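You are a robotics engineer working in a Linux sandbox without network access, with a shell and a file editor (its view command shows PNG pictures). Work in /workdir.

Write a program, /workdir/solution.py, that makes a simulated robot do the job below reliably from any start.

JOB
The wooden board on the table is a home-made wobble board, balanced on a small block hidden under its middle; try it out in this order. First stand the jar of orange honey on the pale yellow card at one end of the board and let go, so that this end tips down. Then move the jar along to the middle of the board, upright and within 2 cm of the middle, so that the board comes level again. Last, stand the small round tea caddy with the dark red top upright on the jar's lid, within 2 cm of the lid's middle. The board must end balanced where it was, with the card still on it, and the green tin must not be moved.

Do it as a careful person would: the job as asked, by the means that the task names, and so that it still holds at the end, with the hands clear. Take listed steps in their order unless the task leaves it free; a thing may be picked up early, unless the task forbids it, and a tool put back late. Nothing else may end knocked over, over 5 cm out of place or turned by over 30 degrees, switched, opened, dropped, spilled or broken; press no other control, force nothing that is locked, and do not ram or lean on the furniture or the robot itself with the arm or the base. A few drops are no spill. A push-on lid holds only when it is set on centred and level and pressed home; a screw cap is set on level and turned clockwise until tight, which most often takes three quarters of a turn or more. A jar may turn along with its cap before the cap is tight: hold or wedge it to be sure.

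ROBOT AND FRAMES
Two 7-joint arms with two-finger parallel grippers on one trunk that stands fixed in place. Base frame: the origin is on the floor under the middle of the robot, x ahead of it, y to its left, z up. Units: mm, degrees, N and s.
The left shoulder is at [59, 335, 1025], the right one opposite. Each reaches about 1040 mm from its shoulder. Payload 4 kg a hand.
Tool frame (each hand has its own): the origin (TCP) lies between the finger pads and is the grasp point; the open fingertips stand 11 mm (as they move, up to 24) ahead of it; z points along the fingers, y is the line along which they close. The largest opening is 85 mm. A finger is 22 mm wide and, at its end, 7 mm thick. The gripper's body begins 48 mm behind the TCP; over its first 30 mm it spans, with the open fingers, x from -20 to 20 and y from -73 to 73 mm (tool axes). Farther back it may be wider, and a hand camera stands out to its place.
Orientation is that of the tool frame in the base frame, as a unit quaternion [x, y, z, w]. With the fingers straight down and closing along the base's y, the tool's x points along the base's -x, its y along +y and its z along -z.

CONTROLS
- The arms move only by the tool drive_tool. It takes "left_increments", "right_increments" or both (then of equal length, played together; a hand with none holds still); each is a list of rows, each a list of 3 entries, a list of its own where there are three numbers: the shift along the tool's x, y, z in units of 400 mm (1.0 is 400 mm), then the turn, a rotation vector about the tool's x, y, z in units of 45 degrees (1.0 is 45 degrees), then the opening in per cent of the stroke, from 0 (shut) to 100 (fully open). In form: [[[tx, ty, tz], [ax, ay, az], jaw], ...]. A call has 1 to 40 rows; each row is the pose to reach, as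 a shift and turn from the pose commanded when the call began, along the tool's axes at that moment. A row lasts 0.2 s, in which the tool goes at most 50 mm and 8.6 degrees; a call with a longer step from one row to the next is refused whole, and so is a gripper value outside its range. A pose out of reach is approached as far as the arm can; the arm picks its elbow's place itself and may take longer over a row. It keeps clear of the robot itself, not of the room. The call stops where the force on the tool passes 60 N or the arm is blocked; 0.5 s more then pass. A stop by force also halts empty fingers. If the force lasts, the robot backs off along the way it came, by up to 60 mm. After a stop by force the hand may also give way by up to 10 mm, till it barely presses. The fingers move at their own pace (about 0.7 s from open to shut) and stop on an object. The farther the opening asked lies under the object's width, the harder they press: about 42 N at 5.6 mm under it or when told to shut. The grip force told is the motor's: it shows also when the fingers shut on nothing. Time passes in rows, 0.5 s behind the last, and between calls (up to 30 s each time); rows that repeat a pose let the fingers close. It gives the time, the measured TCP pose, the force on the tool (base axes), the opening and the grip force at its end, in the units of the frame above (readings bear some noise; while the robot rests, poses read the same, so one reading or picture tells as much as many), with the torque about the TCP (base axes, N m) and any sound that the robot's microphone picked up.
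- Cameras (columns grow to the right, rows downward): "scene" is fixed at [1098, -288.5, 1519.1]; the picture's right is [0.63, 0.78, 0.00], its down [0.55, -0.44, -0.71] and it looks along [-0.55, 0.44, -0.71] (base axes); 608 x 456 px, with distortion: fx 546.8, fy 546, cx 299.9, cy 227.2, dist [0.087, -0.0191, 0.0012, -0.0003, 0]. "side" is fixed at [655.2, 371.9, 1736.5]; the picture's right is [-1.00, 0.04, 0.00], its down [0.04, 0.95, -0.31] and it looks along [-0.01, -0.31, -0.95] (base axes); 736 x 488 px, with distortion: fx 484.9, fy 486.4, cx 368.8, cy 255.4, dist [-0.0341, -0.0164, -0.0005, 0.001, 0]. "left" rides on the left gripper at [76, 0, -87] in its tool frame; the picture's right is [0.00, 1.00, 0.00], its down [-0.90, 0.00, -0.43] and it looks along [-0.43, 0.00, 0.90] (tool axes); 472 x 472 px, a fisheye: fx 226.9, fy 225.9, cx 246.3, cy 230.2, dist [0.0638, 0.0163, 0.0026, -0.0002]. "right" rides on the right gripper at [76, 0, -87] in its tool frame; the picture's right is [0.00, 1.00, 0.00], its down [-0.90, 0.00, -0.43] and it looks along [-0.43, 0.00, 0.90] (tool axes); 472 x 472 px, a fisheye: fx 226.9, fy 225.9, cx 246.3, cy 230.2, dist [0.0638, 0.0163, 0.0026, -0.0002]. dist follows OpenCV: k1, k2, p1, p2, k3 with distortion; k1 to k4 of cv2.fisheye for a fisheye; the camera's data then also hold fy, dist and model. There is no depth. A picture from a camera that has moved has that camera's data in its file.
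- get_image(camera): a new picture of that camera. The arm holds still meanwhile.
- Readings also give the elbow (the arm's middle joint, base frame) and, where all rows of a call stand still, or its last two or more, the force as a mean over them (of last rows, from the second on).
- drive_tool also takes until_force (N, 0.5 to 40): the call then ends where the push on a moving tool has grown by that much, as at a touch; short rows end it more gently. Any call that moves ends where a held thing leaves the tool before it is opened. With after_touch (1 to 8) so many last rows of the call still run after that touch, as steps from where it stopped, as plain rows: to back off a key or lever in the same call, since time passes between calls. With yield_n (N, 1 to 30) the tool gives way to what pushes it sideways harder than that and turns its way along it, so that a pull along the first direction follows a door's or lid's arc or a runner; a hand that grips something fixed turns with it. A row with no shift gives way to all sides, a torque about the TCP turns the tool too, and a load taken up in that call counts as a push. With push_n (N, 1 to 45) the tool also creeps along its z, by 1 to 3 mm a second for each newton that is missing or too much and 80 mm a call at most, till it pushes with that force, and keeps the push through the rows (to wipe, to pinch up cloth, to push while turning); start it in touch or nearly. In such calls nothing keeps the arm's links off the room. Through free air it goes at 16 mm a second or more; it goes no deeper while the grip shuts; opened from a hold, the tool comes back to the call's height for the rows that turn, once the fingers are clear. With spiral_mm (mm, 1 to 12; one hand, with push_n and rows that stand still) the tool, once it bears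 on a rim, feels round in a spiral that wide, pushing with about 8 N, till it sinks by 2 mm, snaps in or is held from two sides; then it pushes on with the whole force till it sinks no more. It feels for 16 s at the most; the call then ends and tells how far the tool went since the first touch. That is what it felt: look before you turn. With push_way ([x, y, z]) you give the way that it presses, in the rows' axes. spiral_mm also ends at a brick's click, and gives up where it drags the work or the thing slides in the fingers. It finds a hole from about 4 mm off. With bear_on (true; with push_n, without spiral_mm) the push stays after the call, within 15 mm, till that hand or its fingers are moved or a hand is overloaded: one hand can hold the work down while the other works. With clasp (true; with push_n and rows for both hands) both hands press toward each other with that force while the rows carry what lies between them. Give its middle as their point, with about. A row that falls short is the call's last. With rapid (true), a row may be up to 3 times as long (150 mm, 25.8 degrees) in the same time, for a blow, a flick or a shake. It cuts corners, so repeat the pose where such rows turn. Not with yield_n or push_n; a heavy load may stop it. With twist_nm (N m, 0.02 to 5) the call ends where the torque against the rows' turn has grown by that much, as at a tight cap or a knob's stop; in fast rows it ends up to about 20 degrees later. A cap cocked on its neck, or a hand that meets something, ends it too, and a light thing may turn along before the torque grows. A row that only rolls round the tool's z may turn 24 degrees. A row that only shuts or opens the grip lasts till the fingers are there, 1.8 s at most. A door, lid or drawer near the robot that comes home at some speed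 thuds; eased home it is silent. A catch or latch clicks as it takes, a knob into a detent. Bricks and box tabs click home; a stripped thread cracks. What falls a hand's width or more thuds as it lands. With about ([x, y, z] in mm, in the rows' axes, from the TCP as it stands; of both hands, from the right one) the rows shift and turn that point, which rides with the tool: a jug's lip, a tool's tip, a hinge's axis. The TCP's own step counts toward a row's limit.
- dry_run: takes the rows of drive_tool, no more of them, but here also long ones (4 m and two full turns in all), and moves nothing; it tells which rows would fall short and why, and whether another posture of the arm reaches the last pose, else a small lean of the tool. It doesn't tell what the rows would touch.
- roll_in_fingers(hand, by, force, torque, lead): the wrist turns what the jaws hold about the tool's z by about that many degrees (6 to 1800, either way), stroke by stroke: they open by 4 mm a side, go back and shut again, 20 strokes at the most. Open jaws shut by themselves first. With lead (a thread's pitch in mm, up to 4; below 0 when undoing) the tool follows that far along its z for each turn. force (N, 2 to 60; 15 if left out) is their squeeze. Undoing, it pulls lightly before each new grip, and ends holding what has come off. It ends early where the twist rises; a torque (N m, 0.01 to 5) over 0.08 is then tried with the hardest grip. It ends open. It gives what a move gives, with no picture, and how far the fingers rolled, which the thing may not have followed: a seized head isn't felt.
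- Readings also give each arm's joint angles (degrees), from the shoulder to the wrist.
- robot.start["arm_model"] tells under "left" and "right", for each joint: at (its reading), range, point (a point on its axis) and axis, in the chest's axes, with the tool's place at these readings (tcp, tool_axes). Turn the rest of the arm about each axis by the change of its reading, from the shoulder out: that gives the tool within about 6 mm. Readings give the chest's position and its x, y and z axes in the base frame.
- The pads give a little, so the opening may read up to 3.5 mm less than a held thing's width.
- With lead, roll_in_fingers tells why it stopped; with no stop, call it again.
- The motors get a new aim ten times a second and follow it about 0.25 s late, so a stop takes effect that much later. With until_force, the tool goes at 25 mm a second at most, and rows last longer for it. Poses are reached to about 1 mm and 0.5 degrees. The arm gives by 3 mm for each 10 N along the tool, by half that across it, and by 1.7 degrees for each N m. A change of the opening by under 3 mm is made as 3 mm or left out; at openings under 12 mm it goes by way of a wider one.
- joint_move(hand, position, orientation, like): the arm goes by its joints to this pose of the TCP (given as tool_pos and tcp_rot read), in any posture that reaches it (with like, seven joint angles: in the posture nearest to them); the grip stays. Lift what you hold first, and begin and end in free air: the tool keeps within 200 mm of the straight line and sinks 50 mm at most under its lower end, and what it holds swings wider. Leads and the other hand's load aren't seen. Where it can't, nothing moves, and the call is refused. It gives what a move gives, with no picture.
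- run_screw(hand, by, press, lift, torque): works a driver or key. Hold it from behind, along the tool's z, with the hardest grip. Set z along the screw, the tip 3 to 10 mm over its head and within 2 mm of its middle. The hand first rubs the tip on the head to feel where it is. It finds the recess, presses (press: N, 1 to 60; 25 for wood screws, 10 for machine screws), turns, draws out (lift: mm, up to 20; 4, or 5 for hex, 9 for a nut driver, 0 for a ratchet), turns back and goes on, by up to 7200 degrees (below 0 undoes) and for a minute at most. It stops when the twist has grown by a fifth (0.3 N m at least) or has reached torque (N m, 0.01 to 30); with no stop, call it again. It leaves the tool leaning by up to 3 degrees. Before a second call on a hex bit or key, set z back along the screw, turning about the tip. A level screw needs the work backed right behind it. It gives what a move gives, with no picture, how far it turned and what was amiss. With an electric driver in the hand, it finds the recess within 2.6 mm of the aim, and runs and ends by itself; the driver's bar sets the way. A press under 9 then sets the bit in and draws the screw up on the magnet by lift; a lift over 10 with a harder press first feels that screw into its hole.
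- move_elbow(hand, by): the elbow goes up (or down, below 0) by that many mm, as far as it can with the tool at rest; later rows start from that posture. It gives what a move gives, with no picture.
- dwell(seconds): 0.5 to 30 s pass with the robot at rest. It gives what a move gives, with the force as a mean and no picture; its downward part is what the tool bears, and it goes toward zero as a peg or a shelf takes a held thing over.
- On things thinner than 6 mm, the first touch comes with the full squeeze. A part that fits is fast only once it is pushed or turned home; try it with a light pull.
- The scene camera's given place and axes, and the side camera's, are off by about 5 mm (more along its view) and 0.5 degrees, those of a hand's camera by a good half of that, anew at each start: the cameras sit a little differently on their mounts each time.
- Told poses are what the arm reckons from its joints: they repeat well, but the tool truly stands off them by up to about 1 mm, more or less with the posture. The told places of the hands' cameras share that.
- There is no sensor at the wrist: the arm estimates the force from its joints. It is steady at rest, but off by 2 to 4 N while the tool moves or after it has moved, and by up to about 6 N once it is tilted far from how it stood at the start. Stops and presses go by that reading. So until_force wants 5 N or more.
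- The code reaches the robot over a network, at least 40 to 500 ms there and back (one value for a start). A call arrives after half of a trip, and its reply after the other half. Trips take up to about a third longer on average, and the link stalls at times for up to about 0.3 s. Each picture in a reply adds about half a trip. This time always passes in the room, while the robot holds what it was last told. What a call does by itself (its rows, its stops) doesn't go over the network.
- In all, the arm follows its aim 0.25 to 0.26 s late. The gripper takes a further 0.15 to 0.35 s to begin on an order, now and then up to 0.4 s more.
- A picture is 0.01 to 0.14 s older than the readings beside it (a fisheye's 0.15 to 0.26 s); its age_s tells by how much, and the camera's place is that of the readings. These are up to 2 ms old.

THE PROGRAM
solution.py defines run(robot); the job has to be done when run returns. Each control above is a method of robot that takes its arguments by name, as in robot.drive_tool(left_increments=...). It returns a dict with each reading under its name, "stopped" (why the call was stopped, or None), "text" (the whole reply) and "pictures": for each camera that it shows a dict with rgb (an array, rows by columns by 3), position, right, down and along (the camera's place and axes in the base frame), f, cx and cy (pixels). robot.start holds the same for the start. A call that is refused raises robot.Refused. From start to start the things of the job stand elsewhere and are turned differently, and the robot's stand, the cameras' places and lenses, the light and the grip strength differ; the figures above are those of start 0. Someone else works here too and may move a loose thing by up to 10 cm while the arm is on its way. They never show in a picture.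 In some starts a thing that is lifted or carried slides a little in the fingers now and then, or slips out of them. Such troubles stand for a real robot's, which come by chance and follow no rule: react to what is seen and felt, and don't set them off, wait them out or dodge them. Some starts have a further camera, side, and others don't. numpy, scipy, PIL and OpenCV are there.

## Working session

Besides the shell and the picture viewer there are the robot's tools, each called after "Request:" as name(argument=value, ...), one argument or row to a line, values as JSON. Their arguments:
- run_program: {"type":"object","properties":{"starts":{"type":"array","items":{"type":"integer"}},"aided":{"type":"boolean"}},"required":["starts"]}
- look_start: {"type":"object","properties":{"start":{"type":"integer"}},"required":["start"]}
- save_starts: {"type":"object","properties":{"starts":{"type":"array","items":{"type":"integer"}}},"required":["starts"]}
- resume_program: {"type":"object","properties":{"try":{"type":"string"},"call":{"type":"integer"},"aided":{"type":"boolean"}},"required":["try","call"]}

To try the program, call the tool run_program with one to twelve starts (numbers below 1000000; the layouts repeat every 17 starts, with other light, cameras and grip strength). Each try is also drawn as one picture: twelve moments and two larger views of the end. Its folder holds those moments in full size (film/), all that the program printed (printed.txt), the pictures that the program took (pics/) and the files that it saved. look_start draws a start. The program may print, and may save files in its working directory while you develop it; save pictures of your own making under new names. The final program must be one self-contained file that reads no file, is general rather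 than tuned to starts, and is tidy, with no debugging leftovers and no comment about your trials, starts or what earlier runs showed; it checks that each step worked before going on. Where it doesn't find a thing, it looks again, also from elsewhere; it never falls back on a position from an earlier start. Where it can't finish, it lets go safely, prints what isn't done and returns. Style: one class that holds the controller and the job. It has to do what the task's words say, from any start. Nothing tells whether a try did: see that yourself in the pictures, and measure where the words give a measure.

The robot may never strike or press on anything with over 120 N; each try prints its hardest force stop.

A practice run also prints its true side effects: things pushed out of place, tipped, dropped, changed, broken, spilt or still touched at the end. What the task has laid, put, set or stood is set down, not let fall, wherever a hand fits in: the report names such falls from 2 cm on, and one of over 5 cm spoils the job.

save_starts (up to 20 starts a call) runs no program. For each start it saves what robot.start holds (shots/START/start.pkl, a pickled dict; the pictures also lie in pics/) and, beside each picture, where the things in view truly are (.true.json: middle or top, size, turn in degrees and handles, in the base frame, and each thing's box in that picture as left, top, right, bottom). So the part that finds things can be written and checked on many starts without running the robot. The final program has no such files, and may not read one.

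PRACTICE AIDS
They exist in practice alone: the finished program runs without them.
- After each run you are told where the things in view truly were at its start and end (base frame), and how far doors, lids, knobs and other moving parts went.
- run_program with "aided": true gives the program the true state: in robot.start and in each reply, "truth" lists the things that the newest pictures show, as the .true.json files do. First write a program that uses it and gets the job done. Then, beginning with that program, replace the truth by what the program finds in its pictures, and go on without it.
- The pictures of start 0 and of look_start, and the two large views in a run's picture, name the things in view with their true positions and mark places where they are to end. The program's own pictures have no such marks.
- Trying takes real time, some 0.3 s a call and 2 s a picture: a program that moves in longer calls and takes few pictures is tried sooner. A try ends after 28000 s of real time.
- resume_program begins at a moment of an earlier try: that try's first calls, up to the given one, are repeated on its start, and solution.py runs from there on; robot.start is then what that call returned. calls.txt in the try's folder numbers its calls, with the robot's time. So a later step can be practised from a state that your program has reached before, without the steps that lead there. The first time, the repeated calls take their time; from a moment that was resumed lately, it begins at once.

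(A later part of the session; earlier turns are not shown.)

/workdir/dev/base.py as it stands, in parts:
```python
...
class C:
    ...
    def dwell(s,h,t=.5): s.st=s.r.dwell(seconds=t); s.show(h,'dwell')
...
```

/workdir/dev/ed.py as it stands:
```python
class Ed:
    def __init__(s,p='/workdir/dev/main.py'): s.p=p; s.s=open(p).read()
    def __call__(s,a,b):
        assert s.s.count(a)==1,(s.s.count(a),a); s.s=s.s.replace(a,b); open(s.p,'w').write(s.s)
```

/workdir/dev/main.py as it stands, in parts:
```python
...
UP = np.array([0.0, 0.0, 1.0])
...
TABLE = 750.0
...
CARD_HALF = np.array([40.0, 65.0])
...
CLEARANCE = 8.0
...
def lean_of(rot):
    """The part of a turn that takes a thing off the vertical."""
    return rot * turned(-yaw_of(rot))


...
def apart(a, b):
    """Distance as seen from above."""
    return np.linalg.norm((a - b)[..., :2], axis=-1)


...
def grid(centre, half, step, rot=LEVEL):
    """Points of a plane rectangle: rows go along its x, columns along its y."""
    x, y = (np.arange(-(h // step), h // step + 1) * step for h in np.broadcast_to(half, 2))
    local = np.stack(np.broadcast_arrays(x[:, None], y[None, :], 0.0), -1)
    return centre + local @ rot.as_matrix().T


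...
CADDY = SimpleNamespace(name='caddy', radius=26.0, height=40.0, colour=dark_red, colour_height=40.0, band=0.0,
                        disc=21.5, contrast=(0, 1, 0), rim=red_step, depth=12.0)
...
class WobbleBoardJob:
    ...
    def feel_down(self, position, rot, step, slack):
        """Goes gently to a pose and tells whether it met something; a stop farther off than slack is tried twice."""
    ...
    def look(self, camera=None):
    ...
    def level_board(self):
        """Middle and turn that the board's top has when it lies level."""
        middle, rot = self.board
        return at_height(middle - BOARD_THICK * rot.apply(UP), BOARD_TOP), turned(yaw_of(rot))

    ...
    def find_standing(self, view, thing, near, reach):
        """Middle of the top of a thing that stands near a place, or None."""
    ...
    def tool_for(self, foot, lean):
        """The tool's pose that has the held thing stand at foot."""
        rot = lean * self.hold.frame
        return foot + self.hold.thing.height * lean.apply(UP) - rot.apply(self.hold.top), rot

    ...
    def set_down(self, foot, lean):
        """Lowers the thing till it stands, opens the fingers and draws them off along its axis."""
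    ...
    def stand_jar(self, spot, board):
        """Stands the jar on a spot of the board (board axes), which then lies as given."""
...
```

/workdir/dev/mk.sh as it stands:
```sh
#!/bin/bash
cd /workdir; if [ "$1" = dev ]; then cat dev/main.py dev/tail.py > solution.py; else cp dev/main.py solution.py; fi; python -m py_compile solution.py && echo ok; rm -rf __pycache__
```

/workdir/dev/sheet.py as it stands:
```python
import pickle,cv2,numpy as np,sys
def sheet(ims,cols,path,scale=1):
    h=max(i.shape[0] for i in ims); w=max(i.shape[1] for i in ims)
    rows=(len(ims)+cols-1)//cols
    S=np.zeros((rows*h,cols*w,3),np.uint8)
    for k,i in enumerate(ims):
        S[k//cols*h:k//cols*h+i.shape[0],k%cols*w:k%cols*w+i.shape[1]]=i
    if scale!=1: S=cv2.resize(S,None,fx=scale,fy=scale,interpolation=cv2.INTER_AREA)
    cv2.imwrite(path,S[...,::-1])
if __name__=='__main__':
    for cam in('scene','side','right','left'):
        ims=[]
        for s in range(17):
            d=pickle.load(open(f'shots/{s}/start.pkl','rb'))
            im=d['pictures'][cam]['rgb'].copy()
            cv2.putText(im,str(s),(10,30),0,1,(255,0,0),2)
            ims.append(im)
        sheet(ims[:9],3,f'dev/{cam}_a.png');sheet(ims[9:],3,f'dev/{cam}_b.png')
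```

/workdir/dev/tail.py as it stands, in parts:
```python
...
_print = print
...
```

```bash
cd /workdir; cp dev/main.py dev/main_v5.py; cd dev; python - <<'EOF'
from ed import Ed
rep = Ed()
rep("""        self.tipped = False
        self.lever = 34.0
        self.balance = np.zeros(3)
""", """        self.tipped = self.rocking = False
        self.lever = 34.0
""")
rep("""    # ---- handling
""", '''    def middle_spot(self):
        """A place near the board's middle where the jar, if it can, stands flat on the card and not on its edge."""
        middle, rot = self.card
        spots = grid(np.zeros(3), 12, 1.0).reshape(-1, 3)
        spots = spots[np.linalg.norm(spots, axis=1) <= (11 if self.rocking else 8)]
        inside = np.min(CARD_HALF - np.abs(rot.inv().apply(spots - middle)[:, :2]), 1)
        return spots[np.argmin(np.linalg.norm(spots, axis=1) + 3 * np.clip(6 - inside, 0, 6.5))]

    # ---- handling
''')
rep("""        position, rot = self.tool_for(foot - 18 * UP, lean)
        self.hold.lean = lean
        if not self.feel_down(position, rot, 2.0, 21.0) and foot[2] > TABLE + CLEARANCE:
""", """        self.hold.lean = lean
        felt = any(self.feel_down(*self.tool_for(foot - depth * UP, lean), 2.0, depth + 3) for depth in (4, 18))
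        if not felt and foot[2] > TABLE + CLEARANCE:
""")
rep("""        self.set_down(board[0] + board[1].apply(spot), lean_of(board[1]))
""", """        self.set_down(board[0] + board[1].apply(spot), lean_of(board[1]))
        self.rocking = False
""")
rep("""    def next_step(self):
""", '''    def stays_put(self, caddy):
        """Watches the caddy for a while: on a jar that rocks, it creeps."""
        self.robot.dwell(seconds=4)
        seen = self.find_standing(self.look(), CADDY, caddy, 40)
        if seen is None:
            raise RuntimeError('the caddy is no longer seen on the jar')
        return apart(seen, caddy) < 3

    def next_step(self):
''')
rep("        off_middle = np.linalg.norm(jar - self.balance[:2])\n", "        off_middle = np.linalg.norm(jar)\n")
rep("""            if apart(caddy, lid) > 13:
""", """            self.rocking = not self.stays_put(caddy)
            if self.rocking:
                return 'the caddy does not stay put on the jar', self.take_caddy_off
            if apart(caddy, lid) > 13:
""")
rep("""        if off_middle < 11:
            if level:
                return 'the caddy is not on the jar', self.stand_caddy
            self.balance[:2] = 8 * slope / np.linalg.norm(slope)
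        return ('the jar does not balance the board in its middle',
                lambda: self.stand_jar(self.balance, self.level_board()))
""", """        spot = self.middle_spot()
        if off_middle < 14 and not self.rocking:
            if level:
                return 'the caddy is not on the jar', self.stand_caddy
            spot = np.r_[8 * slope / np.linalg.norm(slope), 0]
        return 'the jar does not balance the board in its middle', lambda: self.stand_jar(spot, self.level_board())
""")
EOF
cd ..; awk 'length>120' dev/main.py; grep -n balance dev/main.py; dev/mk.sh dev
```

```text
845:                return 'the board is not balanced under the caddy', self.take_caddy_off
873:        return 'the jar does not balance the board in its middle', lambda: self.stand_jar(spot, self.level_board())
ok
```

Request:
run_program(
  starts=[512,444,461,478,495,459,462,470,471,474],
  aided=true,
)

```text
start 512: the program ran to its end; ended at 167 s after 121 calls; force stops 0; side effects: none; picture: runs/039_start512/film.png
truly, at the start (base frame, mm): sealed jar of orchard honey middle [695.0, -262.0, 795.0], turned 45.0 degrees; time card 11 middle [798.0, -69.0, 778.0], turned 33.0 degrees; bread board middle [780.0, 0.0, 771.0], turned 180.0 degrees; caddy of black tea middle [777.0, 284.0, 770.0], turned -68.0 degrees
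truly, at the end (base frame, mm): sealed jar of orchard honey middle [784.0, -5.0, 824.0], turned 69.0 degrees; time card 11 middle [798.0, -69.0, 778.0], turned 33.0 degrees; bread board middle [780.0, 0.0, 771.0], turned -180.0 degrees; caddy of black tea middle [787.0, -3.0, 889.0], turned -67.0 degrees; tin of peas middle [950.0, -401.0, 805.0], turned 180.0 degrees
Trouble: the jar has slid in the fingers.
Done.

start 444: the program ran to its end; ended at 158 s after 138 calls; force stops 0; side effects: none; picture: runs/039_start444/film.png
truly, at the start (base frame, mm): sealed jar of orchard honey middle [695.0, -262.0, 795.0], turned 45.0 degrees; time card 11 middle [798.0, -69.0, 778.0], turned 33.0 degrees; bread board middle [780.0, 0.0, 771.0], turned 180.0 degrees; caddy of black tea middle [777.0, 284.0, 770.0], turned -68.0 degrees
truly, at the end (base frame, mm): sealed jar of orchard honey middle [784.0, -5.0, 824.0], turned 51.0 degrees; time card 11 middle [798.0, -69.0, 778.0], turned 33.0 degrees; bread board middle [780.0, 0.0, 771.0], turned 180.0 degrees; caddy of black tea middle [786.0, -4.0, 889.0], turned -63.0 degrees; tin of peas middle [950.0, -401.0, 805.0], turned -180.0 degrees
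Trouble: stopped in row 4 (right hand): the held thing left the tool; the commanded pose is now the measured one.
Trouble: stopped in row 3 (right hand): the held thing left the tool; the commanded pose is now the measured one.
Done.

start 461: the program ran to its end; ended at 117 s after 106 calls; force stops 0; side effects: none; picture: runs/039_start461/film.png
truly, at the start (base frame, mm): sealed jar of orchard honey middle [695.0, -262.0, 795.0], turned 45.0 degrees; time card 11 middle [798.0, -69.0, 778.0], turned 33.0 degrees; bread board middle [780.0, 0.0, 771.0], turned 180.0 degrees; caddy of black tea middle [777.0, 284.0, 770.0], turned -68.0 degrees
truly, at the end (base frame, mm): sealed jar of orchard honey middle [784.0, -3.0, 824.0], turned 54.0 degrees; time card 11 middle [798.0, -69.0, 778.0], turned 33.0 degrees; bread board middle [780.0, 0.0, 771.0], turned -180.0 degrees; caddy of black tea middle [785.0, -4.0, 889.0], turned -68.0 degrees; tin of peas middle [950.0, -401.0, 805.0], turned 180.0 degrees
Done.

start 478: the program ran to its end; ended at 129 s after 98 calls; force stops 0; side effects: none; picture: runs/039_start478/film.png
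truly, at the start (base frame, mm): sealed jar of orchard honey middle [695.0, -262.0, 795.0], turned 45.0 degrees; time card 11 middle [798.0, -69.0, 778.0], turned 33.0 degrees; bread board middle [780.0, 0.0, 771.0], turned 180.0 degrees; caddy of black tea middle [777.0, 284.0, 770.0], turned -68.0 degrees
truly, at the end (base frame, mm): sealed jar of orchard honey middle [785.0, -6.0, 824.0], turned 46.0 degrees; time card 11 middle [798.0, -69.0, 778.0], turned 33.0 degrees; bread board middle [780.0, 0.0, 771.0], turned 180.0 degrees; caddy of black tea middle [786.0, -6.0, 889.0], turned -64.0 degrees; tin of peas middle [950.0, -401.0, 805.0], turned 180.0 degrees
Done.

start 495: the program ran to its end; ended at 145 s after 107 calls; force stops 0; side effects: none; picture: runs/039_start495/film.png
truly, at the start (base frame, mm): sealed jar of orchard honey middle [695.0, -262.0, 795.0], turned 45.0 degrees; time card 11 middle [798.0, -69.0, 778.0], turned 33.0 degrees; bread board middle [780.0, 0.0, 771.0], turned 180.0 degrees; caddy of black tea middle [777.0, 284.0, 770.0], turned -68.0 degrees
truly, at the end (base frame, mm): sealed jar of orchard honey middle [786.0, -6.0, 824.0], turned 46.0 degrees; time card 11 middle [798.0, -69.0, 778.0], turned 33.0 degrees; bread board middle [780.0, 0.0, 771.0], turned -180.0 degrees; caddy of black tea middle [788.0, -5.0, 889.0], turned -66.0 degrees; tin of peas middle [950.0, -401.0, 805.0], turned 180.0 degrees
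Done.

start 459: the program ran to its end; ended at 113 s after 103 calls; force stops 0; side effects: none; picture: runs/039_start459/film.png
truly, at the start (base frame, mm): sealed jar of orchard honey middle [700.0, -153.0, 795.0], turned -130.0 degrees; time card 11 middle [783.0, 0.0, 778.0], turned 137.0 degrees; bread board middle [780.0, 50.0, 771.0], turned 180.0 degrees; caddy of black tea middle [779.0, 402.0, 770.0], turned 130.0 degrees
truly, at the end (base frame, mm): sealed jar of orchard honey middle [781.0, 51.0, 824.0], turned -130.0 degrees; time card 11 middle [783.0, 0.0, 778.0], turned 137.0 degrees; bread board middle [781.0, 50.0, 771.0], turned 180.0 degrees; caddy of black tea middle [782.0, 52.0, 889.0], turned 127.0 degrees; tin of peas middle [950.0, -312.0, 805.0], turned 180.0 degrees
Done.

start 462: the program ran to its end; ended at 150 s after 115 calls; force stops 0; side effects: none; picture: runs/039_start462/film.png
truly, at the start (base frame, mm): sealed jar of orchard honey middle [800.0, -233.0, 795.0], turned -14.0 degrees; time card 11 middle [763.0, 64.0, 778.0], turned 65.0 degrees; bread board middle [780.0, 100.0, 771.0], turned 180.0 degrees; caddy of black tea middle [887.0, 294.0, 770.0], turned -135.0 degrees
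truly, at the end (base frame, mm): sealed jar of orchard honey middle [780.0, 98.0, 824.0], turned -11.0 degrees; time card 11 middle [765.0, 64.0, 778.0], turned 67.0 degrees; bread board middle [781.0, 100.0, 771.0], turned -178.0 degrees; caddy of black tea middle [781.0, 98.0, 889.0], turned -162.0 degrees
Trouble: stopped in row 3 (left hand): the held thing left the tool; the commanded pose is now the measured one.
Done.

start 470: the program ran to its end; ended at 96 s after 95 calls; force stops 0; side effects: none; picture: runs/039_start470/film.png
truly, at the start (base frame, mm): sealed jar of orchard honey middle [673.0, -282.0, 795.0], turned -13.0 degrees; time card 11 middle [765.0, -89.0, 778.0], turned 55.0 degrees; bread board middle [780.0, -50.0, 771.0], turned 180.0 degrees; caddy of black tea middle [621.0, -50.0, 770.0], turned 172.0 degrees
truly, at the end (base frame, mm): sealed jar of orchard honey middle [773.0, -52.0, 824.0], turned -13.0 degrees; time card 11 middle [766.0, -89.0, 778.0], turned 55.0 degrees; bread board middle [780.0, -50.0, 771.0], turned -180.0 degrees; caddy of black tea middle [775.0, -52.0, 889.0], turned 171.0 degrees
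Done.

start 471: the program ran to its end; ended at 145 s after 107 calls; force stops 0; side effects: none; picture: runs/039_start471/film.png
truly, at the start (base frame, mm): sealed jar of orchard honey middle [739.0, -212.0, 795.0], turned -100.0 degrees; time card 11 middle [821.0, -2.0, 778.0], turned 22.0 degrees; bread board middle [780.0, 50.0, 771.0], turned 180.0 degrees; caddy of black tea middle [538.0, 451.0, 770.0], turned -45.0 degrees
truly, at the end (base frame, mm): sealed jar of orchard honey middle [781.0, 45.0, 824.0], turned -102.0 degrees; time card 11 middle [822.0, -1.0, 778.0], turned 24.0 degrees; bread board middle [780.0, 50.0, 771.0], turned -179.0 degrees; caddy of black tea middle [782.0, 46.0, 889.0], turned -46.0 degrees; tin of peas middle [876.0, -250.0, 805.0], turned 180.0 degrees
Done.

start 474: the program ran to its end; ended at 130 s after 107 calls; force stops 0; side effects: none; picture: runs/039_start474/film.png
truly, at the start (base frame, mm): sealed jar of orchard honey middle [747.0, -219.0, 795.0], turned -175.0 degrees; time card 11 middle [745.0, -36.0, 778.0], turned 71.0 degrees; bread board middle [780.0, 0.0, 771.0], turned 180.0 degrees; caddy of black tea middle [764.0, 497.0, 770.0], turned -138.0 degrees
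truly, at the end (base frame, mm): sealed jar of orchard honey middle [778.0, -8.0, 824.0], turned -171.0 degrees; time card 11 middle [745.0, -35.0, 778.0], turned 69.0 degrees; bread board middle [781.0, 0.0, 771.0], turned 179.0 degrees; caddy of black tea middle [781.0, -8.0, 889.0], turned -139.0 degrees; tin of peas middle [950.0, -191.0, 805.0], turned 180.0 degrees
Done.
```

```bash
cd /workdir; python dev/summ.py runs/039_*; python dev/creep.py | grep 039_; for s in 461 495; do grep -E "feel_down|set_jaw" runs/039_start$s/out.txt | cut -c1-120; echo; done; grep -h -A3 "SLID" runs/039_start462/out.txt | head; grep -B6 -A8 TROUBLE runs/039_start462/out.txt | cut -c1-170
```

```text
444: card(1,3) lev 66 | mid 6 lid 2 z889 tilt 0/0 moved 0/0 | looks 6 | T@36.4 lost; T@57.3 lost
459: card(-1,-2) lev 51 | mid 1 lid 1 z889 tilt 0/0 moved 1/0 | looks 4 | c slid 4
461: card(1,-0) lev 69 | mid 5 lid 1 z889 tilt 0/0 moved 0/0 | looks 4 | j slid 6
462: card(2,0) lev 34 | mid 2 lid 1 z889 tilt 0/0 moved 1/2 | looks 5 | T@107.6 lost
470: card(-1,-0) lev 40 | mid 7 lid 2 z889 tilt 0/0 moved 0/1 | looks 4 | 
471: card(-8,-2) lev 57 | mid 5 lid 1 z889 tilt 0/0 moved 0/1 | looks 4 | 
474: card(-1,-12) lev 40 | mid 9 lid 3 z889 tilt 0/0 moved 1/1 | looks 4 | 
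478: card(0,0) lev 69 | mid 8 lid 1 z889 tilt 0/0 moved 0/0 | looks 4 | 
495: card(1,3) lev 67 | mid 8 lid 2 z889 tilt 0/0 moved 0/0 | looks 4 | 
512: card(1,0) lev 68 | mid 6 lid 4 z889 tilt 0/0 moved 0/0 | looks 5 | j slid 24; T@37.1 the jar has slid in the; j slid 8
 -6.3 039_start471 L12 [-21.3  -6.3] tilt 0 off 1 cardmove 0
 -5.7 039_start470 L11 [ -5.7 -49.5] tilt 0 off 2 cardmove 1
 -5.6 039_start495 L2 [-15.8  -5.6] tilt 0 off 2 cardmove 0
 -5.1 039_start478 L2 [-16.6  -5.1] tilt 0 off 1 cardmove 0
 -3.8 039_start459 L0 [ -3.8 -29.1] tilt 0 off 1 cardmove 0
 -3.7 039_start444 L2 [-16.9  -3.7] tilt 0 off 2 cardmove 0
 -3.7 039_start512 L2 [-16.9  -3.7] tilt 0 off 4 cardmove 0
 -3.0 039_start474 L15 [ -3.  -43.9] tilt 0 off 3 cardmove 0
 -2.8 039_start462 L3 [ -2.8 -64.5] tilt 0 off 1 cardmove 2
 -2.0 039_start461 L2 [-15.8  -2. ] tilt 0 off 1 cardmove 0
  25.9 r feel_down [ 694.6 -261.   811. ] w 85.2 0.0 F [-1.2, 1.2, 1.3] 
  27.6 r set_jaw [ 694.6 -261.4  811. ] w 67.7 44.6 F [-1.7, 1.2, 1.3] 
  43.2 r feel_down [798.2 -77.1 834.5] w 66.4 42.8 F [-1.1, 1.4, -1.4] stopped in row 10 (right
  44.6 r feel_down [798.8 -76.6 834.3] w 66.4 42.9 F [-1.6, 0.3, -0.3] stopped in row 4 (right 
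  46.0 r set_jaw [798.4 -75.6 834.6] w 85.2 0.0 F [-1.3, -0.2, 0.9] 
  58.0 r feel_down [799.3 -76.9 830.8] w 85.2 0.1 F [-2.0, 0.6, 2.5] 
  59.8 r set_jaw [799.2 -77.  830.8] w 68.8 43.9 F [-1.9, 0.4, 2.6] 
  70.3 r feel_down [787.   -5.7 849.1] w 68.0 43.4 F [-0.2, 0.6, -1.3] stopped in row 6 (right 
  71.7 r set_jaw [787.   -5.7 849.2] w 85.2 0.1 F [-0.2, 0.9, 0.0] 
  89.7 l feel_down [723.7 267.8 776.9] w 85.2 0.0 F [-0.1, 0.4, -0.6] 
  91.6 l set_jaw [723.7 268.  777.4] w 51.6 44.2 F [-0.5, 0.4, -0.3] 
 101.8 l feel_down [781.9  -1.7 896.2] w 51.6 43.9 F [0.1, 0.5, 0.5] stopped in row 11 (left 
 103.4 l feel_down [781.6  -2.3 896.1] w 51.6 43.9 F [0.0, 0.6, 0.0] stopped in row 4 (left h
 105.7 l set_jaw [781.6  -1.9 894.7] w 85.2 0.0 F [0.0, 0.4, -0.4] 

  39.9 r feel_down [ 741.8 -340.8  810.6] w 85.1 0.0 F [1.4, -0.5, -1.3] 
  42.0 r set_jaw [ 742.3 -341.1  811. ] w 66.3 23.5 F [0.7, -0.7, -2.0] 
  62.1 r feel_down [798.6 -74.2 833. ] w 66.3 23.9 F [0.5, -2.8, -2.7] stopped in row 11 (right
  63.8 r feel_down [797.7 -72.9 832.5] w 66.3 24.3 F [1.4, -3.6, -3.0] stopped in row 4 (right 
  65.5 r set_jaw [797.7 -72.9 832.6] w 85.1 0.1 F [1.3, -2.9, -1.1] 
  81.0 r feel_down [797.7 -72.4 832.2] w 85.1 0.2 F [-0.4, -3.0, -0.3] 
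  83.9 r set_jaw [797.8 -72.7 833.1] w 69.5 23.7 F [0.1, -2.8, 0.6] 
  95.7 r feel_down [786.7  -5.  839.7] w 69.5 23.4 F [1.1, -0.1, -1.7] stopped in row 6 (right 
  97.4 r set_jaw [786.7  -5.  839.8] w 85.1 0.1 F [0.6, -0.4, -0.9] 
 113.6 l feel_down [775.8 285.7 778. ] w 85.1 0.0 F [0.0, -2.0, 1.7] 
 115.9 l set_jaw [775.9 285.9 778.2] w 51.7 23.9 F [-0.3, -2.2, 1.9] 
 129.2 l feel_down [787.   -4.4 896.9] w 51.7 23.6 F [-1.1, -2.3, 2.5] stopped in row 11 (left 
 131.0 l feel_down [786.5  -4.7 896.9] w 51.7 24.3 F [-0.4, -1.6, 2.5] stopped in row 4 (left h
 132.7 l set_jaw [785.9  -4.7 896.5] w 85.1 0.1 F [-0.2, -1.5, 1.6] 

 103.2 l carry_to [885.7 294.4 784.3] w 51.7 40.2 F [-0.1, -0.9, -1.1] 
 103.2     see#36 caddy [885.5 293.3 797.5] err [-1.5 -0.7  1.5] tilt 0 
 105.3 l carry_to [885.3 293.5 910.8] w 51.7 40.2 F [0.2, 0.1, -1.0] 
 105.3     see#37 caddy [884.9 292.4 924.6] err [-1.1 -0.6  1.6] tilt 0 
 105.3     see#38 jar None  true [779.  98. 869.]
 107.6 l carry_to [836.8 202.  911.1] w 37.6 0.0 F [0.2, -0.4, -0.7] stopped in row 3 (left h
 107.6 TROUBLE Trouble: stopped in row 3 (left hand): the held thing left the tool; the commanded pose is now the measured one.
 109.1 l let_go [836.7 202.4 961.6] w 37.6 0.0 F [0.2, -0.7, -0.6] 
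 111.0 l set_jaw [836.7 202.4 961.2] w 85.1 0.0 F [0.2, -1.0, -0.4] 
 112.8 l travel [694.6 129.  969.7] w 85.1 0.0 F [0.8, -0.5, -0.4] 
 112.8 BOARD [780.8 100.9 778. ] [ 0.6 -1.4 -0.6] ([780.0, 100.0, 771.0], 179.0, 0)
 112.8     see#39 caddy [869.  268.8 787. ] err [ 3.   1.8 -3. ] tilt 0 
 112.8     see#39 jar [778.8  99.1 872.1] err [-0.2  1.1  3.1] tilt 0 
 112.8 CARD (array([-18., -38.,   0.]), 63)
 112.8 NEXT the caddy is not on the jar {'jar': ([779.0, 98.0, 824.0], 0), 'card': ([763.0, 64.0, 778.0], 0), 'caddy': ([866.0, 267.0, 770.0], 0)}
```

```bash
cd /workdir; cat > dev/inject3.py <<'EOF'

class Faulty(Logged):
    first = True
    def middle_spot(s):
        return s.level_board()[1].inv().apply([-1., 3, 0]) if s.first else super().middle_spot()
    def stays_put(s, caddy):
        r = super().stays_put(caddy); _print('stays', r, np.round(apart(s.tops['caddy'], caddy), 1), s.T['jar']['centre'], s.T['jar']['yaw'], s.T['jar']['tilt'])
        first, s.first = s.first, False
        return r and not first
def run(robot): Faulty(robot).run()
EOF
cat dev/main.py dev/tail.py dev/inject3.py > solution.py; python -m py_compile solution.py; rm -rf __pycache__
```

```text
(no output)
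```

Request:
run_program(
  starts=[444,461,53,87,104,467],
  aided=true,
)

```text
start 444: the program ran to its end; ended at 185 s after 168 calls; force stops 0; side effects: none; picture: runs/040_start444/film.png
truly, at the start (base frame, mm): sealed jar of orchard honey middle [695.0, -262.0, 795.0], turned 45.0 degrees; time card 11 middle [798.0, -69.0, 778.0], turned 33.0 degrees; bread board middle [780.0, 0.0, 771.0], turned 180.0 degrees; caddy of black tea middle [777.0, 284.0, 770.0], turned -68.0 degrees
truly, at the end (base frame, mm): sealed jar of orchard honey middle [786.0, -11.0, 824.0], turned 53.0 degrees; time card 11 middle [797.0, -70.0, 778.0], turned 33.0 degrees; bread board middle [780.0, 0.0, 771.0], turned 180.0 degrees; caddy of black tea middle [786.0, -12.0, 889.0], turned -68.0 degrees; tin of peas middle [950.0, -401.0, 805.0], turned -180.0 degrees
stays True 2.1 [777.0, 5.0, 823.0] 53.0 1
stays True 0.8 [786.0, -11.0, 824.0] 53.0 0
Done.

start 461: the program ran to its end; ended at 252 s after 221 calls; force stops 0; side effects: none; picture: runs/040_start461/film.png
truly, at the start (base frame, mm): sealed jar of orchard honey middle [695.0, -262.0, 795.0], turned 45.0 degrees; time card 11 middle [798.0, -69.0, 778.0], turned 33.0 degrees; bread board middle [780.0, 0.0, 771.0], turned 180.0 degrees; caddy of black tea middle [777.0, 284.0, 770.0], turned -68.0 degrees
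truly, at the end (base frame, mm): sealed jar of orchard honey middle [783.0, -4.0, 824.0], turned 47.0 degrees; time card 11 middle [798.0, -69.0, 778.0], turned 33.0 degrees; bread board middle [781.0, 0.0, 771.0], turned 180.0 degrees; caddy of black tea middle [781.0, -3.0, 889.0], turned -51.0 degrees; tin of peas middle [950.0, -401.0, 805.0], turned 180.0 degrees
stays True 0.6 [779.0, 4.0, 823.0] 48.0 1
Trouble: stopped in row 4 (left hand): the held thing left the tool; the commanded pose is now the measured one.
Trouble: stopped in row 4 (left hand): the held thing left the tool; the commanded pose is now the measured one.
Trouble: stopped in row 4 (left hand): the held thing left the tool; the commanded pose is now the measured one.
stays True 0.1 [783.0, -4.0, 824.0] 47.0 0
Done.

start 53: the program ran to its end; ended at 195 s after 175 calls; force stops 0; side effects: none; picture: runs/040_start53/film.png
truly, at the start (base frame, mm): sealed jar of orchard honey middle [695.0, -262.0, 795.0], turned 45.0 degrees; time card 11 middle [798.0, -69.0, 778.0], turned 33.0 degrees; bread board middle [780.0, 0.0, 771.0], turned 180.0 degrees; caddy of black tea middle [777.0, 284.0, 770.0], turned -68.0 degrees
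truly, at the end (base frame, mm): sealed jar of orchard honey middle [786.0, -9.0, 824.0], turned 47.0 degrees; time card 11 middle [799.0, -70.0, 778.0], turned 33.0 degrees; bread board middle [780.0, 0.0, 771.0], turned -180.0 degrees; caddy of black tea middle [786.0, -9.0, 889.0], turned -64.0 degrees; tin of peas middle [950.0, -401.0, 805.0], turned 180.0 degrees
stays True 0.4 [779.0, 4.0, 823.0] 47.0 1
stays True 0.6 [786.0, -9.0, 824.0] 47.0 0
Done.

start 87: the program ran to its end; ended at 266 s after 162 calls; force stops 0; side effects: none; picture: runs/040_start87/film.png
truly, at the start (base frame, mm): sealed jar of orchard honey middle [695.0, -262.0, 795.0], turned 45.0 degrees; time card 11 middle [798.0, -69.0, 778.0], turned 33.0 degrees; bread board middle [780.0, 0.0, 771.0], turned 180.0 degrees; caddy of black tea middle [777.0, 284.0, 770.0], turned -68.0 degrees
truly, at the end (base frame, mm): sealed jar of orchard honey middle [785.0, -5.0, 824.0], turned 47.0 degrees; time card 11 middle [798.0, -68.0, 778.0], turned 33.0 degrees; bread board middle [780.0, 1.0, 771.0], turned -180.0 degrees; caddy of black tea middle [785.0, -4.0, 889.0], turned -66.0 degrees; tin of peas middle [950.0, -401.0, 805.0], turned 180.0 degrees
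stays True 0.2 [780.0, 7.0, 823.0] 47.0 1
stays True 0.0 [785.0, -5.0, 824.0] 47.0 0
Done.

start 104: the program ran to its end; ended at 274 s after 187 calls; force stops 0; side effects: none; picture: runs/040_start104/film.png
truly, at the start (base frame, mm): sealed jar of orchard honey middle [695.0, -262.0, 795.0], turned 45.0 degrees; time card 11 middle [798.0, -69.0, 778.0], turned 33.0 degrees; bread board middle [780.0, 0.0, 771.0], turned 180.0 degrees; caddy of black tea middle [777.0, 284.0, 770.0], turned -68.0 degrees
truly, at the end (base frame, mm): sealed jar of orchard honey middle [787.0, -9.0, 824.0], turned 47.0 degrees; time card 11 middle [798.0, -69.0, 778.0], turned 33.0 degrees; bread board middle [780.0, 0.0, 771.0], turned -180.0 degrees; caddy of black tea middle [789.0, -8.0, 889.0], turned -63.0 degrees; tin of peas middle [950.0, -401.0, 805.0], turned 180.0 degrees
stays True 0.2 [779.0, 7.0, 823.0] 47.0 1
Trouble: stopped in row 4 (left hand): the held thing left the tool; the commanded pose is now the measured one.
stays True 0.1 [787.0, -9.0, 824.0] 47.0 0
Done.

start 467: the program ran to its end; ended at 206 s after 161 calls; force stops 0; side effects: none; picture: runs/040_start467/film.png
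truly, at the start (base frame, mm): sealed jar of orchard honey middle [761.0, -364.0, 795.0], turned -54.0 degrees; time card 11 middle [748.0, -71.0, 778.0], turned 32.0 degrees; bread board middle [780.0, 0.0, 771.0], turned 180.0 degrees; caddy of black tea middle [834.0, 291.0, 770.0], turned -14.0 degrees
truly, at the end (base frame, mm): sealed jar of orchard honey middle [779.0, -1.0, 823.0], turned -54.0 degrees; time card 11 middle [748.0, -71.0, 778.0], turned 31.0 degrees; bread board middle [780.0, 0.0, 771.0], turned 180.0 degrees; caddy of black tea middle [779.0, 0.0, 888.0], turned -15.0 degrees; tin of peas middle [950.0, -336.0, 805.0], turned 180.0 degrees
stays True 0.3 [780.0, 6.0, 823.0] -54.0 1
stays True 0.4 [779.0, -1.0, 823.0] -54.0 1
Done.
```

```bash
cd /workdir; sed -i 's/self.find_standing(self.look(), CADDY, caddy, 40)/self.find_standing(self.look(), CADDY, caddy, 60)/' dev/main.py; cp dev/main.py dev/main_v6.py; dev/mk.sh; cmp solution.py dev/main.py; md5sum solution.py; awk 'length>120' solution.py | wc -l; wc -l solution.py
```

```text
ok
e49986d4b53070d3138d3783fa1baba0  solution.py
0
901 solution.py
```

Request:
run_program(
  starts=[612,613,614,615,616,617,618,619,620,621,622,623],
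)

```text
start 612: the program ran to its end; ended at 126 s after 101 calls; force stops 0; side effects: none; picture: runs/041_start612/film.png
truly, at the start (base frame, mm): sealed jar of orchard honey middle [700.0, -153.0, 795.0], turned -130.0 degrees; time card 11 middle [783.0, 0.0, 778.0], turned 137.0 degrees; bread board middle [780.0, 50.0, 771.0], turned 180.0 degrees; caddy of black tea middle [779.0, 402.0, 770.0], turned 130.0 degrees
truly, at the end (base frame, mm): sealed jar of orchard honey middle [781.0, 50.0, 824.0], turned -130.0 degrees; time card 11 middle [783.0, 1.0, 778.0], turned 137.0 degrees; bread board middle [780.0, 51.0, 771.0], turned -180.0 degrees; caddy of black tea middle [783.0, 50.0, 889.0], turned 129.0 degrees; tin of peas middle [950.0, -312.0, 805.0], turned 180.0 degrees
Done.

start 613: the program ran to its end; ended at 114 s after 102 calls; force stops 0; side effects: none; picture: runs/041_start613/film.png
truly, at the start (base frame, mm): sealed jar of orchard honey middle [586.0, -272.0, 795.0], turned -130.0 degrees; time card 11 middle [772.0, -25.0, 778.0], turned 132.0 degrees; bread board middle [780.0, 0.0, 771.0], turned 180.0 degrees; caddy of black tea middle [533.0, 47.0, 770.0], turned 79.0 degrees
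truly, at the end (base frame, mm): sealed jar of orchard honey middle [780.0, -1.0, 824.0], turned -128.0 degrees; time card 11 middle [772.0, -25.0, 778.0], turned 132.0 degrees; bread board middle [780.0, 0.0, 771.0], turned 180.0 degrees; caddy of black tea middle [781.0, -3.0, 889.0], turned 79.0 degrees; tin of peas middle [950.0, -361.0, 805.0], turned 180.0 degrees
Done.

start 614: the program ran to its end; ended at 129 s after 99 calls; force stops 0; side effects: none; picture: runs/041_start614/film.png
truly, at the start (base frame, mm): sealed jar of orchard honey middle [695.0, -262.0, 795.0], turned 45.0 degrees; time card 11 middle [798.0, -69.0, 778.0], turned 33.0 degrees; bread board middle [780.0, 0.0, 771.0], turned 180.0 degrees; caddy of black tea middle [777.0, 284.0, 770.0], turned -68.0 degrees
truly, at the end (base frame, mm): sealed jar of orchard honey middle [783.0, -6.0, 824.0], turned 46.0 degrees; time card 11 middle [798.0, -69.0, 778.0], turned 33.0 degrees; bread board middle [780.0, 0.0, 771.0], turned -180.0 degrees; caddy of black tea middle [784.0, -8.0, 889.0], turned -67.0 degrees; tin of peas middle [950.0, -401.0, 805.0], turned 180.0 degrees
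Done.

start 615: the program ran to its end; ended at 119 s after 97 calls; force stops 0; side effects: none; picture: runs/041_start615/film.png
truly, at the start (base frame, mm): sealed jar of orchard honey middle [800.0, -233.0, 795.0], turned -14.0 degrees; time card 11 middle [763.0, 64.0, 778.0], turned 65.0 degrees; bread board middle [780.0, 100.0, 771.0], turned 180.0 degrees; caddy of black tea middle [887.0, 294.0, 770.0], turned -135.0 degrees
truly, at the end (base frame, mm): sealed jar of orchard honey middle [778.0, 97.0, 824.0], turned -14.0 degrees; time card 11 middle [763.0, 64.0, 778.0], turned 65.0 degrees; bread board middle [781.0, 100.0, 771.0], turned 180.0 degrees; caddy of black tea middle [781.0, 97.0, 889.0], turned -136.0 degrees
Done.

start 616: the program ran to its end; ended at 110 s after 93 calls; force stops 0; side effects: none; picture: runs/041_start616/film.png
truly, at the start (base frame, mm): sealed jar of orchard honey middle [566.0, -157.0, 795.0], turned 75.0 degrees; time card 11 middle [761.0, -70.0, 778.0], turned 107.0 degrees; bread board middle [780.0, -50.0, 771.0], turned 180.0 degrees; caddy of black tea middle [752.0, 224.0, 770.0], turned 44.0 degrees
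truly, at the end (base frame, mm): sealed jar of orchard honey middle [779.0, -49.0, 824.0], turned 76.0 degrees; time card 11 middle [761.0, -70.0, 778.0], turned 107.0 degrees; bread board middle [780.0, -50.0, 771.0], turned 180.0 degrees; caddy of black tea middle [777.0, -50.0, 889.0], turned 44.0 degrees; tin of peas middle [920.0, -350.0, 805.0], turned 180.0 degrees
Done.

start 617: the program ran to its end; ended at 105 s after 97 calls; force stops 0; side effects: none; picture: runs/041_start617/film.png
truly, at the start (base frame, mm): sealed jar of orchard honey middle [723.0, -288.0, 795.0], turned 177.0 degrees; time card 11 middle [751.0, -104.0, 778.0], turned -173.0 degrees; bread board middle [780.0, -50.0, 771.0], turned 180.0 degrees; caddy of black tea middle [625.0, 157.0, 770.0], turned 50.0 degrees
truly, at the end (base frame, mm): sealed jar of orchard honey middle [777.0, -50.0, 824.0], turned 176.0 degrees; time card 11 middle [751.0, -104.0, 778.0], turned -173.0 degrees; bread board middle [780.0, -50.0, 771.0], turned 180.0 degrees; caddy of black tea middle [779.0, -51.0, 889.0], turned 51.0 degrees; tin of peas middle [950.0, -428.0, 805.0], turned 180.0 degrees
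Done.

start 618: the program ran to its end; ended at 137 s after 97 calls; force stops 0; side effects: none; picture: runs/041_start618/film.png
truly, at the start (base frame, mm): sealed jar of orchard honey middle [673.0, -171.0, 795.0], turned 39.0 degrees; time card 11 middle [780.0, -30.0, 778.0], turned -90.0 degrees; bread board middle [780.0, 50.0, 771.0], turned 180.0 degrees; caddy of black tea middle [720.0, 337.0, 770.0], turned 0.0 degrees
truly, at the end (base frame, mm): sealed jar of orchard honey middle [779.0, 50.0, 823.0], turned 38.0 degrees; time card 11 middle [780.0, -30.0, 778.0], turned -90.0 degrees; bread board middle [781.0, 50.0, 771.0], turned 180.0 degrees; caddy of black tea middle [780.0, 51.0, 888.0], turned -1.0 degrees; tin of peas middle [950.0, -361.0, 805.0], turned 180.0 degrees
Done.

start 619: the program ran to its end; ended at 136 s after 107 calls; force stops 0; side effects: none; picture: runs/041_start619/film.png
truly, at the start (base frame, mm): sealed jar of orchard honey middle [611.0, -307.0, 795.0], turned -82.0 degrees; time card 11 middle [771.0, -95.0, 778.0], turned -173.0 degrees; bread board middle [780.0, -50.0, 771.0], turned 180.0 degrees; caddy of black tea middle [582.0, -55.0, 770.0], turned -147.0 degrees
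truly, at the end (base frame, mm): sealed jar of orchard honey middle [782.0, -48.0, 824.0], turned -83.0 degrees; time card 11 middle [772.0, -94.0, 778.0], turned -173.0 degrees; bread board middle [781.0, -49.0, 771.0], turned -180.0 degrees; caddy of black tea middle [785.0, -47.0, 889.0], turned -149.0 degrees; tin of peas middle [883.0, -350.0, 805.0], turned 180.0 degrees
Done.

start 620: the program ran to its end; ended at 119 s after 100 calls; force stops 0; side effects: none; picture: runs/041_start620/film.png
truly, at the start (base frame, mm): sealed jar of orchard honey middle [761.0, -364.0, 795.0], turned -54.0 degrees; time card 11 middle [748.0, -71.0, 778.0], turned 32.0 degrees; bread board middle [780.0, 0.0, 771.0], turned 180.0 degrees; caddy of black tea middle [834.0, 291.0, 770.0], turned -14.0 degrees
truly, at the end (base frame, mm): sealed jar of orchard honey middle [779.0, 1.0, 823.0], turned -49.0 degrees; time card 11 middle [747.0, -71.0, 778.0], turned 31.0 degrees; bread board middle [780.0, 0.0, 771.0], turned 179.0 degrees; caddy of black tea middle [780.0, 3.0, 888.0], turned -14.0 degrees; tin of peas middle [950.0, -336.0, 805.0], turned 180.0 degrees
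Done.

start 621: the program ran to its end; ended at 146 s after 99 calls; force stops 0; side effects: none; picture: runs/041_start621/film.png
truly, at the start (base frame, mm): sealed jar of orchard honey middle [637.0, -353.0, 795.0], turned 146.0 degrees; time card 11 middle [754.0, -88.0, 778.0], turned -159.0 degrees; bread board middle [780.0, -50.0, 771.0], turned 180.0 degrees; caddy of black tea middle [686.0, 357.0, 770.0], turned -161.0 degrees
truly, at the end (base frame, mm): sealed jar of orchard honey middle [779.0, -52.0, 824.0], turned 145.0 degrees; time card 11 middle [754.0, -88.0, 778.0], turned -159.0 degrees; bread board middle [780.0, -50.0, 771.0], turned 180.0 degrees; caddy of black tea middle [782.0, -53.0, 889.0], turned -160.0 degrees
Done.

start 622: the program ran to its end; ended at 131 s after 105 calls; force stops 0; side effects: none; picture: runs/041_start622/film.png
truly, at the start (base frame, mm): sealed jar of orchard honey middle [647.0, -266.0, 795.0], turned 46.0 degrees; time card 11 middle [796.0, -82.0, 778.0], turned -99.0 degrees; bread board middle [780.0, 0.0, 771.0], turned 180.0 degrees; caddy of black tea middle [544.0, 85.0, 770.0], turned 29.0 degrees
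truly, at the end (base frame, mm): sealed jar of orchard honey middle [782.0, 3.0, 823.0], turned 46.0 degrees; time card 11 middle [796.0, -82.0, 778.0], turned -99.0 degrees; bread board middle [780.0, 0.0, 771.0], turned -180.0 degrees; caddy of black tea middle [784.0, 4.0, 888.0], turned 26.0 degrees; tin of peas middle [950.0, -392.0, 805.0], turned 180.0 degrees
Done.

start 623: the program ran to its end; ended at 134 s after 94 calls; force stops 0; side effects: none; picture: runs/041_start623/film.png
truly, at the start (base frame, mm): sealed jar of orchard honey middle [673.0, -282.0, 795.0], turned -13.0 degrees; time card 11 middle [765.0, -89.0, 778.0], turned 55.0 degrees; bread board middle [780.0, -50.0, 771.0], turned 180.0 degrees; caddy of black tea middle [621.0, -50.0, 770.0], turned 172.0 degrees
truly, at the end (base frame, mm): sealed jar of orchard honey middle [773.0, -55.0, 824.0], turned -14.0 degrees; time card 11 middle [765.0, -88.0, 778.0], turned 54.0 degrees; bread board middle [780.0, -50.0, 771.0], turned 179.0 degrees; caddy of black tea middle [773.0, -54.0, 889.0], turned 172.0 degrees
Done.
```

```bash
cd /workdir; md5sum solution.py dev/main.py; wc -l solution.py; cd dev; python step1.py 041
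```

```text
e49986d4b53070d3138d3783fa1baba0  solution.py
e49986d4b53070d3138d3783fa1baba0  dev/main.py
901 solution.py
612 0/6/0/0/0 | 613 1/6/1/1/1 | 614 0/6/0/0/0 | 615 1/6/0/1/1 | 616 1/7/1/1/1 | 617 1/6/1/1/1 | 618 1/6/1/1/1 | 619 0/7/0/0/0 | 620 0/6/1/0/0 | 621 1/6/1/0/0 | 622 0/7/1/1/0 | 623 0/6/0/0/0 | 
```

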